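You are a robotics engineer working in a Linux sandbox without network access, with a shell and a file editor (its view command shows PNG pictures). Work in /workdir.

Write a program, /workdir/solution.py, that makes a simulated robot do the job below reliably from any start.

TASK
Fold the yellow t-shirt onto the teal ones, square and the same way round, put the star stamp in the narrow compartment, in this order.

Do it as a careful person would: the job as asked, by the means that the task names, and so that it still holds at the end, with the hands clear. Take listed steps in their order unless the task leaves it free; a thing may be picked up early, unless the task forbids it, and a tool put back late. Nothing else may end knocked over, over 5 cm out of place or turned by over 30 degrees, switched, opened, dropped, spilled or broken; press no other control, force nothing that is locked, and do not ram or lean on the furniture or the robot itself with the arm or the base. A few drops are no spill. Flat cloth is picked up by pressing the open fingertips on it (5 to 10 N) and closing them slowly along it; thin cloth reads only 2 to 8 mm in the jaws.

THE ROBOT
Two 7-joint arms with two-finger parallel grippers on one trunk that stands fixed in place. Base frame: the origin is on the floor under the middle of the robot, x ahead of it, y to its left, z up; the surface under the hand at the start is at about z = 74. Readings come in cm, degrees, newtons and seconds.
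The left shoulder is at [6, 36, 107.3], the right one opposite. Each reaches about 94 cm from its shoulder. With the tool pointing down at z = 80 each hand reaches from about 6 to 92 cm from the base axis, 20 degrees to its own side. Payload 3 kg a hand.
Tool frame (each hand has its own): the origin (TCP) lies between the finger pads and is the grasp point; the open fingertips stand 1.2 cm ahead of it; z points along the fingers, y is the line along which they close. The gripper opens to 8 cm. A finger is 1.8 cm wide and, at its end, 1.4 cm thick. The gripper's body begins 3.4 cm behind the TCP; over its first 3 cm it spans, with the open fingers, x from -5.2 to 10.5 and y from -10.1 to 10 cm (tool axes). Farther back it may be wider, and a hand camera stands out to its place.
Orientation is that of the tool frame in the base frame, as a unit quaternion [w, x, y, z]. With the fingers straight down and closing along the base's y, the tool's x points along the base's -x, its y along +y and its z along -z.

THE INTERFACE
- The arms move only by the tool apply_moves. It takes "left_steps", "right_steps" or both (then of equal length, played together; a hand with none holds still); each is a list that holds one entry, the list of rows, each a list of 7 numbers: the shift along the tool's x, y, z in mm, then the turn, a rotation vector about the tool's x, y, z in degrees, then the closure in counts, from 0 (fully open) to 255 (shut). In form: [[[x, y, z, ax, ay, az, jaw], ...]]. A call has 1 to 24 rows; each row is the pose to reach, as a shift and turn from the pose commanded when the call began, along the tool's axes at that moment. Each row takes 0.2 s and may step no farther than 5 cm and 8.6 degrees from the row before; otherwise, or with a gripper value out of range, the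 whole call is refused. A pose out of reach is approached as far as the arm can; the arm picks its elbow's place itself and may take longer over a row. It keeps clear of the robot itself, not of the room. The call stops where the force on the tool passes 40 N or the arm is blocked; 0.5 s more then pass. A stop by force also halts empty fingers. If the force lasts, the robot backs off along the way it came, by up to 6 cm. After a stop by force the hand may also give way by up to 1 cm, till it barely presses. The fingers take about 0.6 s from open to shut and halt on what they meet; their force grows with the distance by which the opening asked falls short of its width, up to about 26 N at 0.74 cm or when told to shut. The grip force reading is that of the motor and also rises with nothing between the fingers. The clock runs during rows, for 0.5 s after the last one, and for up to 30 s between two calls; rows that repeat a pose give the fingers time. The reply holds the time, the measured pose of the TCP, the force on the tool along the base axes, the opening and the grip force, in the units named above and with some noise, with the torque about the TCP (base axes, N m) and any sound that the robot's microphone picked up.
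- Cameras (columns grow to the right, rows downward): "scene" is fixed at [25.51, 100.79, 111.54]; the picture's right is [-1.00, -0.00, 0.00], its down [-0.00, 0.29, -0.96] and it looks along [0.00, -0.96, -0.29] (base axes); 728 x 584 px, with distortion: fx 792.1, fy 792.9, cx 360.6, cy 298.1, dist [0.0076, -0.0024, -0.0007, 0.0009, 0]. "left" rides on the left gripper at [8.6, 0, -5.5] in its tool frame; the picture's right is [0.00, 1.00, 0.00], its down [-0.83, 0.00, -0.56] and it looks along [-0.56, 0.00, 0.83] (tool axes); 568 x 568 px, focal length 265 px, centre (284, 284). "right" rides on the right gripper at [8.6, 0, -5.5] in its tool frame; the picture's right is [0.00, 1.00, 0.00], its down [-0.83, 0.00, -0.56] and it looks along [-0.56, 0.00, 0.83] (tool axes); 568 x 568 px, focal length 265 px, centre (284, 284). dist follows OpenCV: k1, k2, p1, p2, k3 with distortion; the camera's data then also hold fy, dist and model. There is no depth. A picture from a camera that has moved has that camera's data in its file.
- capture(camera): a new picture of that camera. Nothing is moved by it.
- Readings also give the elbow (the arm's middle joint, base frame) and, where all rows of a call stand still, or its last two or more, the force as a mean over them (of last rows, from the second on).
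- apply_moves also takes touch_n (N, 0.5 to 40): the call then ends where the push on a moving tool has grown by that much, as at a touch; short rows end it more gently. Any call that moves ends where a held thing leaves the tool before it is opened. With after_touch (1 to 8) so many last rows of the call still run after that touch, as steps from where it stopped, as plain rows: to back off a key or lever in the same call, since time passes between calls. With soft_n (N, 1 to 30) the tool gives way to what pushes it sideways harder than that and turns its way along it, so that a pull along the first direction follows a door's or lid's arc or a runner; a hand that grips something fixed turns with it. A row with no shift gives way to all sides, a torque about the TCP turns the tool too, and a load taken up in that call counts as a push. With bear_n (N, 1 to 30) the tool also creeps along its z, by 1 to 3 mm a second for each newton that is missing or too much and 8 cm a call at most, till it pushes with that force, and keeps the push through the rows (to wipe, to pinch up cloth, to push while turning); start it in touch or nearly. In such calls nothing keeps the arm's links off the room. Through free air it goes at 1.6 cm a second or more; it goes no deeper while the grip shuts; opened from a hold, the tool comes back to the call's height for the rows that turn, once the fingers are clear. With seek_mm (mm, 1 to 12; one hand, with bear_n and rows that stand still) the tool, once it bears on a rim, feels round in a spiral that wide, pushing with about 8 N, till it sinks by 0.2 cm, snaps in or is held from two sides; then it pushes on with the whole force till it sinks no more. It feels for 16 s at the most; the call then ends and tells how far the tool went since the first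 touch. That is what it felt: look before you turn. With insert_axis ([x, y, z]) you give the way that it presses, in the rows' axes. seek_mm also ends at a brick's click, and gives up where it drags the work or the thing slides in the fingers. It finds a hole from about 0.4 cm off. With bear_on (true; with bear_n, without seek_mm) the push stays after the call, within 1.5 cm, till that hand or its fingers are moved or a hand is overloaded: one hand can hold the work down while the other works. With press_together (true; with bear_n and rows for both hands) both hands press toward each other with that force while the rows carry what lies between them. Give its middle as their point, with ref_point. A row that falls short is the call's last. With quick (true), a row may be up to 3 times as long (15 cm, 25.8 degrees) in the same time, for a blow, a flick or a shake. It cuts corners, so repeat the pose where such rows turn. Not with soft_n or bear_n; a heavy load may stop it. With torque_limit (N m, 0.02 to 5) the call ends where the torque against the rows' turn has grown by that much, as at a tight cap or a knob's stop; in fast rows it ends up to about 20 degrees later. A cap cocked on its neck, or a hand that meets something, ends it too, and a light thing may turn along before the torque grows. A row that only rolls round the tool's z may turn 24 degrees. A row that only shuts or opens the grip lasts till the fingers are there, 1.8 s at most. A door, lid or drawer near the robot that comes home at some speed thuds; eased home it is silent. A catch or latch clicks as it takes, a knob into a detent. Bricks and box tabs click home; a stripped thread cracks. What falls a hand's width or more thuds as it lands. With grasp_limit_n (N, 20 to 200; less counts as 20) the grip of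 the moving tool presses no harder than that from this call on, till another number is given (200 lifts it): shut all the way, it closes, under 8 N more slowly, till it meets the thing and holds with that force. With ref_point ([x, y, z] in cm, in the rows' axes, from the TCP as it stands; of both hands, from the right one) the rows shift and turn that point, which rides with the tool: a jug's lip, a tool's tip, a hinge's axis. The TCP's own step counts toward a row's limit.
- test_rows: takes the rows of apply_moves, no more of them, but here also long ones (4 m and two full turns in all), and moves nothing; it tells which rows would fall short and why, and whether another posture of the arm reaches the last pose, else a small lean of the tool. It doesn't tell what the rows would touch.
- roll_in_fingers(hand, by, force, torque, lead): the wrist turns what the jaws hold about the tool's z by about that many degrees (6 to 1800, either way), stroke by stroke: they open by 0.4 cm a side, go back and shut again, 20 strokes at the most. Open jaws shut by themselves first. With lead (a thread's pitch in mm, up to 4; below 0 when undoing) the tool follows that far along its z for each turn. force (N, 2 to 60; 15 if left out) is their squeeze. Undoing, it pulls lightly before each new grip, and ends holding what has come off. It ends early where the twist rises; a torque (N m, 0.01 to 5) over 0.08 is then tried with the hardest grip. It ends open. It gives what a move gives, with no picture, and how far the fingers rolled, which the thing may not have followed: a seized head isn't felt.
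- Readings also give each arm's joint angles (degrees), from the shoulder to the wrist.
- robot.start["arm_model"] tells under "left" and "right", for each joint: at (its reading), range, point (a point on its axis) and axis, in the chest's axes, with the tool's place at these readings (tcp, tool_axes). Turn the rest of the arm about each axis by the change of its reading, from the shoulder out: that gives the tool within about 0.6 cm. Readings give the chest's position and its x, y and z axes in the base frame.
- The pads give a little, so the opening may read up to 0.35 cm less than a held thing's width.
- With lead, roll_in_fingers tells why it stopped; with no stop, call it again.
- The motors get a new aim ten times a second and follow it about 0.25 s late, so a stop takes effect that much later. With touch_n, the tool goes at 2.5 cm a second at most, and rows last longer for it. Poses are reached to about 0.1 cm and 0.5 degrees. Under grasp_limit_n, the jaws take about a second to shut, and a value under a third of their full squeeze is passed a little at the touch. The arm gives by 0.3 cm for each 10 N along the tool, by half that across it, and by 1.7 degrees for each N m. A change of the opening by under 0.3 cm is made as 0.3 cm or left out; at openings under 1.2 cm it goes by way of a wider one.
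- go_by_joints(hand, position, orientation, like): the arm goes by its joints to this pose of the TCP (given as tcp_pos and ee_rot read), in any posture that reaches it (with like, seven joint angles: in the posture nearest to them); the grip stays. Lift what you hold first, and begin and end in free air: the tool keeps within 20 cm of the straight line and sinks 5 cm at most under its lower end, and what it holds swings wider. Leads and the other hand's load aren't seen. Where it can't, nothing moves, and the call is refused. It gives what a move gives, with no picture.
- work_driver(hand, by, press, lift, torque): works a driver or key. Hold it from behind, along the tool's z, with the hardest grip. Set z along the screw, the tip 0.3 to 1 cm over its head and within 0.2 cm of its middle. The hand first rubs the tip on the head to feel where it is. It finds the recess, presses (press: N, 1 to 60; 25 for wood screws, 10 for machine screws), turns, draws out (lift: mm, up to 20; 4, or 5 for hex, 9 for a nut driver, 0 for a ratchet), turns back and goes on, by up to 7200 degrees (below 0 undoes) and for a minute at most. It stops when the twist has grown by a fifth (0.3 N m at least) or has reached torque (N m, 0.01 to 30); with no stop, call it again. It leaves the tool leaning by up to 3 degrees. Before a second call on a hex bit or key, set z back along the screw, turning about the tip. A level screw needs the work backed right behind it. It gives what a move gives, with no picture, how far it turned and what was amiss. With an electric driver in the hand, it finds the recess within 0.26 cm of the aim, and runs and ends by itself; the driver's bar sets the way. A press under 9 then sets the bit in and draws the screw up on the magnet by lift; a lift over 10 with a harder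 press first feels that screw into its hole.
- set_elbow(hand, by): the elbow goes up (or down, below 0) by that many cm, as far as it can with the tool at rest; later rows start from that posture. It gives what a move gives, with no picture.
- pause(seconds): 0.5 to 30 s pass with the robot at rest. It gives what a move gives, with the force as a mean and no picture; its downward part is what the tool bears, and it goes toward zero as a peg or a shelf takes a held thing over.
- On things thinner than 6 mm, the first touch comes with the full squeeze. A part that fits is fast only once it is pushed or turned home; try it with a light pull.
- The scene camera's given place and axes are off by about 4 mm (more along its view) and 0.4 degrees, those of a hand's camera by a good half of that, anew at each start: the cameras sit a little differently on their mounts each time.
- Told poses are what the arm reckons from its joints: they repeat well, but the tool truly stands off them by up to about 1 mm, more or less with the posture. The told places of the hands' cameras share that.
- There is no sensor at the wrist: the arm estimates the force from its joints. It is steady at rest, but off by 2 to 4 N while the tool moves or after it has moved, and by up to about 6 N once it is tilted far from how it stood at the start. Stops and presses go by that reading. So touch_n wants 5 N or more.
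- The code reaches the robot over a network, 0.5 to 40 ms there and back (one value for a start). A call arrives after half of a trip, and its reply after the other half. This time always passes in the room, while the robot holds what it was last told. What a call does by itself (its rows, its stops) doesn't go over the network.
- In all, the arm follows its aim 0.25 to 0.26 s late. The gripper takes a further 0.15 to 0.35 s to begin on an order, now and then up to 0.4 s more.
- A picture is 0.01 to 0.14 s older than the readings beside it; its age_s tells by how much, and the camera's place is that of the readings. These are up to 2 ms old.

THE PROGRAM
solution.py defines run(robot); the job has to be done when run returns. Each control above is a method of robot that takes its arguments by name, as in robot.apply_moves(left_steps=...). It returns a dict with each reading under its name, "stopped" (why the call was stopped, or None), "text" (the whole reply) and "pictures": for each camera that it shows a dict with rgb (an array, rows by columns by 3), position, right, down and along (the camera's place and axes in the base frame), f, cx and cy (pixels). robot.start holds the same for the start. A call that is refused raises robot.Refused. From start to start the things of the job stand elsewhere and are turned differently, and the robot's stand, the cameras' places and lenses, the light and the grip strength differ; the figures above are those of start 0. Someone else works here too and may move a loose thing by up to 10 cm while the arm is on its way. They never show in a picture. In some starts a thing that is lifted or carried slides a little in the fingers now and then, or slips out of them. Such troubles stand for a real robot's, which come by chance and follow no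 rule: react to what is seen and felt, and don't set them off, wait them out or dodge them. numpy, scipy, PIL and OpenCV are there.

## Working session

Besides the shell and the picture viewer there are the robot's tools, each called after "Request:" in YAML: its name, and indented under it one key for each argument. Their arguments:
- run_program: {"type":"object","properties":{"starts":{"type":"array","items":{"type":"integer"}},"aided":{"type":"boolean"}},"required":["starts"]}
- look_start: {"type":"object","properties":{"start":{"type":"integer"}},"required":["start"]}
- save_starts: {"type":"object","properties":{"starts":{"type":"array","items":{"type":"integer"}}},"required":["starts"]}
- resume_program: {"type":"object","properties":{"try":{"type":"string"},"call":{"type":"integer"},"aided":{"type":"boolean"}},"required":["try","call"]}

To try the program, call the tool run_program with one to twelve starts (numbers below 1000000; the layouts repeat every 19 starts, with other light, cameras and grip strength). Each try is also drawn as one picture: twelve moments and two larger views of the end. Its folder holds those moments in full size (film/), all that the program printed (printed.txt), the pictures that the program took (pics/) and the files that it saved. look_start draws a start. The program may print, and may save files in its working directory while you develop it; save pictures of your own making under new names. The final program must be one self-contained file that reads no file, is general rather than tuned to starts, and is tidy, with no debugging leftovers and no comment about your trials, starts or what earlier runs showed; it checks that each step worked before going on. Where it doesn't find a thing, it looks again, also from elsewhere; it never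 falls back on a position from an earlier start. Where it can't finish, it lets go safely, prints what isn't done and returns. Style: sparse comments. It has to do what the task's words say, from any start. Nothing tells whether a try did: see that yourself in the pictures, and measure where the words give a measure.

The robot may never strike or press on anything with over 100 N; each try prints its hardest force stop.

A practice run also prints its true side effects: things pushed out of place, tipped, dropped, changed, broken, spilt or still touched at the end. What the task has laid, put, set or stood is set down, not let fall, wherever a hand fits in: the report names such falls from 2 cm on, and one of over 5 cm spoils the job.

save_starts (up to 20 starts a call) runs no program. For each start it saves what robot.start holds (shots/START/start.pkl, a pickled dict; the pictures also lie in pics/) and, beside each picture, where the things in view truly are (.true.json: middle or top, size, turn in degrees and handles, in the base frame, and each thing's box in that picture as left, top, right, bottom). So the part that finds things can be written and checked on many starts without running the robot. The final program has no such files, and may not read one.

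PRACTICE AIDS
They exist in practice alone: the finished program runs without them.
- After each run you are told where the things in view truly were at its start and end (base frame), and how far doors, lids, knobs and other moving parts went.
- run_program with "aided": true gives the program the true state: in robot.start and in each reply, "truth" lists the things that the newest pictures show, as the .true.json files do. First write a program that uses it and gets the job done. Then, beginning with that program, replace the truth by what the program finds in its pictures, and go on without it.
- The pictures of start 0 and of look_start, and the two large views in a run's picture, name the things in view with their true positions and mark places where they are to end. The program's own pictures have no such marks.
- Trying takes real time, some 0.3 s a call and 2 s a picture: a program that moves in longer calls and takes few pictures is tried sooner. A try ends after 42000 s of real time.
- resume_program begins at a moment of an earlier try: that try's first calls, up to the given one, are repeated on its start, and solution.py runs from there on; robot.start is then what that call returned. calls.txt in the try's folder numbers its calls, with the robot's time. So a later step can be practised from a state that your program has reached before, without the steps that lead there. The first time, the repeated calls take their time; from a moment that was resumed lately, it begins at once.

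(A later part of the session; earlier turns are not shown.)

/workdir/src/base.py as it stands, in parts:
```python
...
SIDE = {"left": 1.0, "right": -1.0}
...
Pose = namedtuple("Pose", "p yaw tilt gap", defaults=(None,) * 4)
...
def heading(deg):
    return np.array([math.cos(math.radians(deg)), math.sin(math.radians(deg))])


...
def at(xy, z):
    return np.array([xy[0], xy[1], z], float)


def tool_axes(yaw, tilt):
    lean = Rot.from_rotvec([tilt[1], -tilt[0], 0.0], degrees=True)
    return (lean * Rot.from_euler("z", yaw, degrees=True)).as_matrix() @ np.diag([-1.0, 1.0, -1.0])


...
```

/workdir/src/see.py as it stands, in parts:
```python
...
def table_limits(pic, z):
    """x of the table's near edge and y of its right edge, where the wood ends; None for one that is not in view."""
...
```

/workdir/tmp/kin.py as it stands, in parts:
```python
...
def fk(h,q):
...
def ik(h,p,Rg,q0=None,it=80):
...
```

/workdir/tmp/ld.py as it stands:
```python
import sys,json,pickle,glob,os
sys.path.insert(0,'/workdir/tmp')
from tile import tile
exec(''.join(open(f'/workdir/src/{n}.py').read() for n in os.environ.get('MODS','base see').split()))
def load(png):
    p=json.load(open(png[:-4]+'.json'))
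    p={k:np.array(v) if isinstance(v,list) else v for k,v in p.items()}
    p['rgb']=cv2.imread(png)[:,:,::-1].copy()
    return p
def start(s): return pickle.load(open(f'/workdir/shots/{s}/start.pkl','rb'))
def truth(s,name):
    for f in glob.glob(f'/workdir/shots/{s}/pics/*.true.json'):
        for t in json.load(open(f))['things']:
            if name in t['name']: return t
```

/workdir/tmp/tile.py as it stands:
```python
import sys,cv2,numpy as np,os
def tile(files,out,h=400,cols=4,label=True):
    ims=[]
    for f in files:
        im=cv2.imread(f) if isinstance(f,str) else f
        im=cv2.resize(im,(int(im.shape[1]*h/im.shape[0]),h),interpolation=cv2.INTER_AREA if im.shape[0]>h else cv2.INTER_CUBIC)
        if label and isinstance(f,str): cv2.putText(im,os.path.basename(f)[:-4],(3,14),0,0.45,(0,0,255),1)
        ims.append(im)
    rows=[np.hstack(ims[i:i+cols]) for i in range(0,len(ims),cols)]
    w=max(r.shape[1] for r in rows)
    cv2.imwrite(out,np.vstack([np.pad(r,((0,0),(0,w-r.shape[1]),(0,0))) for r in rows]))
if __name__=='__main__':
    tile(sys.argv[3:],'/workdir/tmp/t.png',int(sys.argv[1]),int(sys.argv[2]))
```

```bash
cd /workdir
cd tmp && cat > c4.py <<'E'
from ld import *
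ims=[]
for s in (0,1,2,3,6,9,11,16):
    p=load(f'/workdir/runs/005_start{s}/pics/002_right.png')
    print(s,table_limits(p,74),p['position'])
    ims.append(p['rgb'][:,:,::-1].copy())
tile(ims,'/workdir/tmp/t.png',330,4)
E
python3 c4.py
```

```text
0 (29.799999999999997, -69.0) [ 52.15 -40.06 119.95]
1 (29.39999999999999, -64.6) [ 51.99 -39.92 119.98]
2 (None, -75.20000000000002) [ 52.08 -40.1  119.99]
3 (None, -69.4) [ 51.92 -40.   119.93]
6 (34.8, -79.20000000000002) [ 52.09 -40.09 120.01]
9 (39.39999999999999, -65.0) [ 52.1  -40.1  119.94]
11 (25.39999999999999, -79.60000000000002) [ 52.05 -40.11 119.98]
16 (39.2, -70.0) [ 51.89 -40.14 119.98]
```

View /workdir/tmp/t.png

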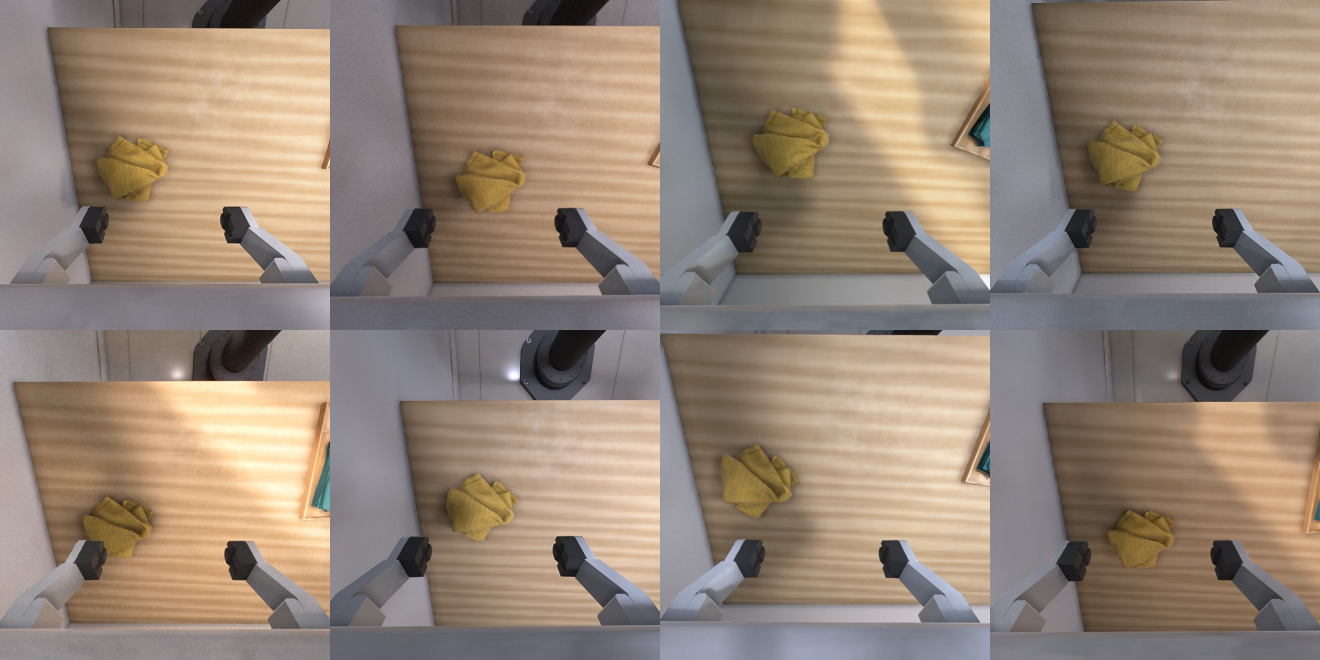

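```bash
cd /workdir && for s in 6 3; do grep -v -e STOP runs/005_start$s/log.txt | cut -c1-175 | tail -22; echo; done
```

```text
[limits None -79.20000000000002 lane -27.947782927686173] t=5.3 c=4 r=6 L=[34.0,30.0,110.0] 8.0 R=[59.0,-43.9,123.6] 8.0
     own=[[71.6,-58.4,74.3],[76.8,-55.2,74.2],[80.1,-61.8,74.1],[71.4,-44.6,74.2]] neck=[80.8,-52.0,74.2] open=0.22 top=80.5
[touch right z=75.91 f=3.4] t=14.1 c=8 r=55
[pinched] t=15.2 c=9 r=79 L=[34.0,30.1,110.0] 8.0 R=[71.2,-45.5,75.6] 0.18
     own=[[71.5,-58.4,74.3],[76.8,-55.2,74.2],[80.1,-61.8,74.1],[71.6,-44.7,74.1]] neck=[80.8,-52.0,74.2] open=0.21 top=80.4
[hung] t=24.7 c=12 r=207 L=[59.4,-6.8,101.1] 8.0 R=[44.0,-24.0,148.0] 0.16
     own=[[43.2,-22.7,111.5],[45.4,-25.3,96.5],[43.7,-14.9,99.7],[43.2,-24.1,146.1]] neck=[40.9,-24.3,121.5] open=0.14 top=147.3
[tip [ 46.  -24.9  96.8]] t=26.7 c=15 r=228 L=[44.0,-2.1,101.0] 8.0 R=[44.0,-24.0,148.0] 0.16
     own=[[43.1,-22.6,111.5],[45.4,-24.8,96.5],[43.6,-14.8,99.7],[43.2,-24.1,146.0]] neck=[40.8,-24.2,121.5] open=0.14 top=147.2
[tip [ 46.5 -23.3  96. ]] t=30.4 c=19 r=265 L=[46.0,-14.9,98.6] 8.0 R=[44.0,-24.0,148.0] 0.16
     own=[[43.0,-23.6,111.5],[45.8,-25.1,96.5],[40.0,-16.9,99.5],[43.3,-24.1,146.0]] neck=[41.4,-25.8,121.6] open=0.13 top=147.3
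[took] t=38.0 c=20 r=332 L=[46.5,-24.0,97.3] 0.26 R=[44.0,-24.0,148.0] 0.16
     own=[[43.5,-24.0,111.6],[46.5,-25.6,96.7],[42.3,-20.9,100.1],[43.2,-24.1,146.0]] neck=[41.2,-25.6,121.6] open=0.12 top=147.3
[taut] t=43.8 c=22 r=407 L=[55.0,-0.5,116.0] 0.26 R=[54.9,-55.4,116.1] 0.16
     own=[[55.3,-25.2,95.7],[55.1,-0.4,114.2],[52.6,-15.4,87.5],[54.2,-55.9,114.3]] neck=[54.1,-39.5,94.4] open=0.19 top=116.7
[laid] t=50.3 c=24 r=487 L=[27.3,-0.4,76.0] 0.26 R=[26.8,-55.3,76.3] 0.16
     own=[[43.7,-25.0,74.6],[27.3,-0.3,74.3],[51.3,-15.1,74.8],[26.4,-55.8,74.4]] neck=[44.3,-39.4,74.2] open=0.58 top=76.7

[hung] t=20.7 c=10 r=213 L=[59.4,-6.9,101.1] 8.0 R=[44.0,-24.0,147.9] 0.3
     own=[[47.1,-20.6,112.3],[43.7,-26.2,96.9],[45.6,-17.9,99.4],[43.3,-24.7,146.5]] neck=[37.5,-24.9,122.2] open=0.14 top=147.6
[tip [ 44.9 -25.2  97.1]] t=22.7 c=13 r=235 L=[44.0,-2.0,100.8] 8.0 R=[44.0,-24.0,147.9] 0.3
     own=[[47.2,-20.4,112.3],[43.8,-26.2,96.9],[45.3,-17.8,99.4],[43.3,-24.7,146.5]] neck=[37.5,-24.9,122.2] open=0.14 top=147.6
[tip [ 46.3 -22.6  96.7]] t=26.6 c=17 r=274 L=[45.0,-15.3,99.1] 8.0 R=[44.0,-24.0,147.9] 0.3
     own=[[47.4,-20.2,112.4],[43.8,-26.2,96.9],[45.3,-17.8,99.4],[43.3,-24.7,146.5]] neck=[37.5,-25.0,122.2] open=0.14 top=147.6
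[took] t=30.1 c=18 r=316 L=[46.2,-23.2,98.0] 0.0 R=[44.0,-24.0,147.9] 0.3
     own=[[48.0,-20.8,112.4],[43.6,-26.1,96.9],[45.5,-20.7,99.5],[43.3,-24.7,146.5]] neck=[37.5,-24.9,122.2] open=0.12 top=147.6
[tip [ 44.8 -25.6  97.1]] t=35.6 c=22 r=364 L=[44.0,-2.1,101.1] 8.0 R=[44.0,-24.0,147.9] 0.3
     own=[[48.0,-20.0,112.4],[43.6,-26.3,96.9],[45.0,-18.2,99.3],[43.3,-24.7,146.5]] neck=[37.7,-25.3,122.1] open=0.13 top=147.6
[tip [ 46.3 -22.5  96.7]] t=39.5 c=26 r=394 L=[44.8,-15.5,99.0] 8.0 R=[44.0,-24.0,147.9] 0.3
     own=[[48.0,-19.9,112.5],[43.7,-26.3,97.0],[45.0,-18.2,99.3],[43.3,-24.6,146.5]] neck=[37.7,-25.3,122.2] open=0.13 top=147.6
[took] t=42.9 c=27 r=421 L=[46.2,-23.1,97.9] 0.0 R=[44.0,-24.0,147.9] 0.3
     own=[[48.1,-20.7,112.4],[43.6,-26.1,96.9],[45.5,-20.6,99.5],[43.3,-24.6,146.5]] neck=[37.5,-25.0,122.2] open=0.12 top=147.6
[tip [ 44.9 -25.6  97.1]] t=48.6 c=31 r=472 L=[44.0,-2.1,101.0] 7.97 R=[44.0,-24.0,147.9] 0.3
     own=[[48.0,-20.0,112.5],[43.7,-26.3,96.9],[45.0,-18.3,99.3],[43.3,-24.7,146.5]] neck=[37.7,-25.2,122.2] open=0.13 top=147.6
[tip [ 46.3 -22.4  96.7]] t=52.5 c=35 r=507 L=[44.8,-15.7,99.1] 7.97 R=[44.0,-24.0,147.9] 0.3
     own=[[48.1,-20.0,112.5],[43.7,-26.3,97.0],[44.9,-18.2,99.3],[43.3,-24.6,146.5]] neck=[37.8,-25.4,122.1] open=0.13 top=147.6
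[took] t=56.0 c=36 r=538 L=[46.3,-23.0,97.8] 0.0 R=[44.0,-24.0,147.9] 0.3
     own=[[48.2,-20.7,112.4],[43.6,-26.1,96.9],[45.5,-20.5,99.5],[43.3,-24.6,146.5]] neck=[37.6,-25.1,122.2] open=0.12 top=147.6
[TROUBLE the hanging tip was missed] t=59.7 c=37 r=571 L=[59.4,-6.9,101.1] 8.0 R=[44.0,-24.0,147.9] 0.3
     own=[[48.1,-20.0,112.5],[43.8,-26.3,96.9],[45.0,-18.2,99.3],[43.3,-24.7,146.5]] neck=[37.7,-25.3,122.2] open=0.13 top=147.6
```

```bash
cd /workdir/tmp && cat > k3.py <<'E'
import kin,numpy as np
from base import *
def path(h,poses):
    q=None;out=[]
    prev=Pose(np.array([34,30*SIDE[h],110.]),0,np.zeros(2))
    for P in poses:
        for k in np.linspace(0,1,12):
            p,y,t=(u+(np.asarray(v)-u)*k for u,v in zip(prev[:3],P[:3]))
            if q is not None: q[2]*=0.8
            q,e,a=kin.ik(h,p,tool_axes(y,t),q,30)
        prev=Pose(*(np.asarray(v,float) for v in P[:3]))
        print('   ',np.round(P.p),P.yaw,round(np.linalg.norm(P.tilt)),q.round(0),round(e,1),round(a,1),'elbow',kin.fk(h,q)[3][3].round(0))
for tip in ([50,-20,108],[56,-16,108]):
  tip=np.array(tip,float);print(tip)
  S=lambda d,yaw,tilt,dz=0:Pose(at(tip[:2]-d*heading(yaw),tip[2]+dz),yaw,tilt*heading(yaw))
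  path('left',[S(22,-135,55,4),S(22,-55,55,4),S(8,-95,100,-7),S(0,-95,110,-7),S(0,-95,110,1),S(0,-95,125,1),S(0,-80,125,1),S(0,-110,125,1)])
path('right',[Pose([50,-20,160],45,35*heading(20)),Pose([56,-16,160],45,48*heading(20))])
E
python3 k3.py
```

```text
[ 50. -20. 108.]
    [ 66.  -4. 112.] -135 55 [  21.   51.   -1.   43.   52.  108. -108.] 0.0 0.0 elbow [ 34.  26. 121.]
    [ 37.  -2. 112.] -55 55 [ 53. -20.   9. 145. 104.  -4. -97.] 0.0 0.0 elbow [  3.  38. 140.]
    [ 51. -12. 101.] -95 100 [  34.   26.   -3.  120.  119.   85. -149.] 0.0 0.0 elbow [ 24.  24. 132.]
    [ 50. -20. 101.] -95 110 [  37.   36.    2.  110.  128.   88. -152.] 0.0 0.0 elbow [ 26.  21. 128.]
    [ 50. -20. 109.] -95 110 [  39.   26.    1.  112.  129.   84. -147.] 0.0 0.0 elbow [ 23.  23. 132.]
    [ 50. -20. 109.] -95 125 [  38.   33.    2.  110.  136.  100. -151.] 0.0 0.0 elbow [ 25.  21. 129.]
    [ 50. -20. 109.] -80 125 [  41.   29.    2.  116.  150.   95. -161.] 0.0 0.0 elbow [ 23.  21. 131.]
    [ 50. -20. 109.] -110 125 [  38.   39.   -1.  101.  126.  107. -140.] 0.0 0.0 elbow [ 27.  20. 127.]
[ 56. -16. 108.]
    [ 72.  -0. 112.] -135 55 [ -5.  66.  63.  40.   0. 101. -96.] 2.5 3.6 elbow [ 37.  31. 117.]
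    [ 43.   2. 112.] -55 55 [ 15. -25.  31. 146.  96.  16. -92.] 0.0 0.0 elbow [ -2.  34. 139.]
    [ 57.  -8. 101.] -95 100 [  21.   30.    4.  113.  110.   85. -146.] 0.0 0.0 elbow [ 27.  27. 130.]
    [ 56. -16. 101.] -95 110 [  28.   39.    5.  104.  121.   89. -149.] 0.0 0.0 elbow [ 29.  23. 127.]
    [ 56. -16. 109.] -95 110 [  31.   30.    2.  107.  123.   87. -143.] 0.0 0.0 elbow [ 25.  24. 131.]
    [ 56. -16. 109.] -95 125 [  31.   37.    3.  105.  131.  101. -146.] 0.0 0.0 elbow [ 28.  23. 128.]
    [ 56. -16. 109.] -80 125 [  34.   32.    2.  112.  144.   96. -156.] 0.0 0.0 elbow [ 25.  22. 130.]
    [ 56. -16. 109.] -110 125 [  31.   43.   -0.   94.  122.  109. -135.] 0.0 0.0 elbow [ 30.  22. 125.]
    [ 50 -20 160] 45 35 [ 19.  -5.   1.  51.   0.  98. -25.] 0.0 0.0 elbow [ 11. -34. 139.]
    [ 56 -16 160] 45 48 [ 21.  -6.   1.  64.  -2.  75. -23.] 0.0 0.0 elbow [ 10. -34. 140.]
```

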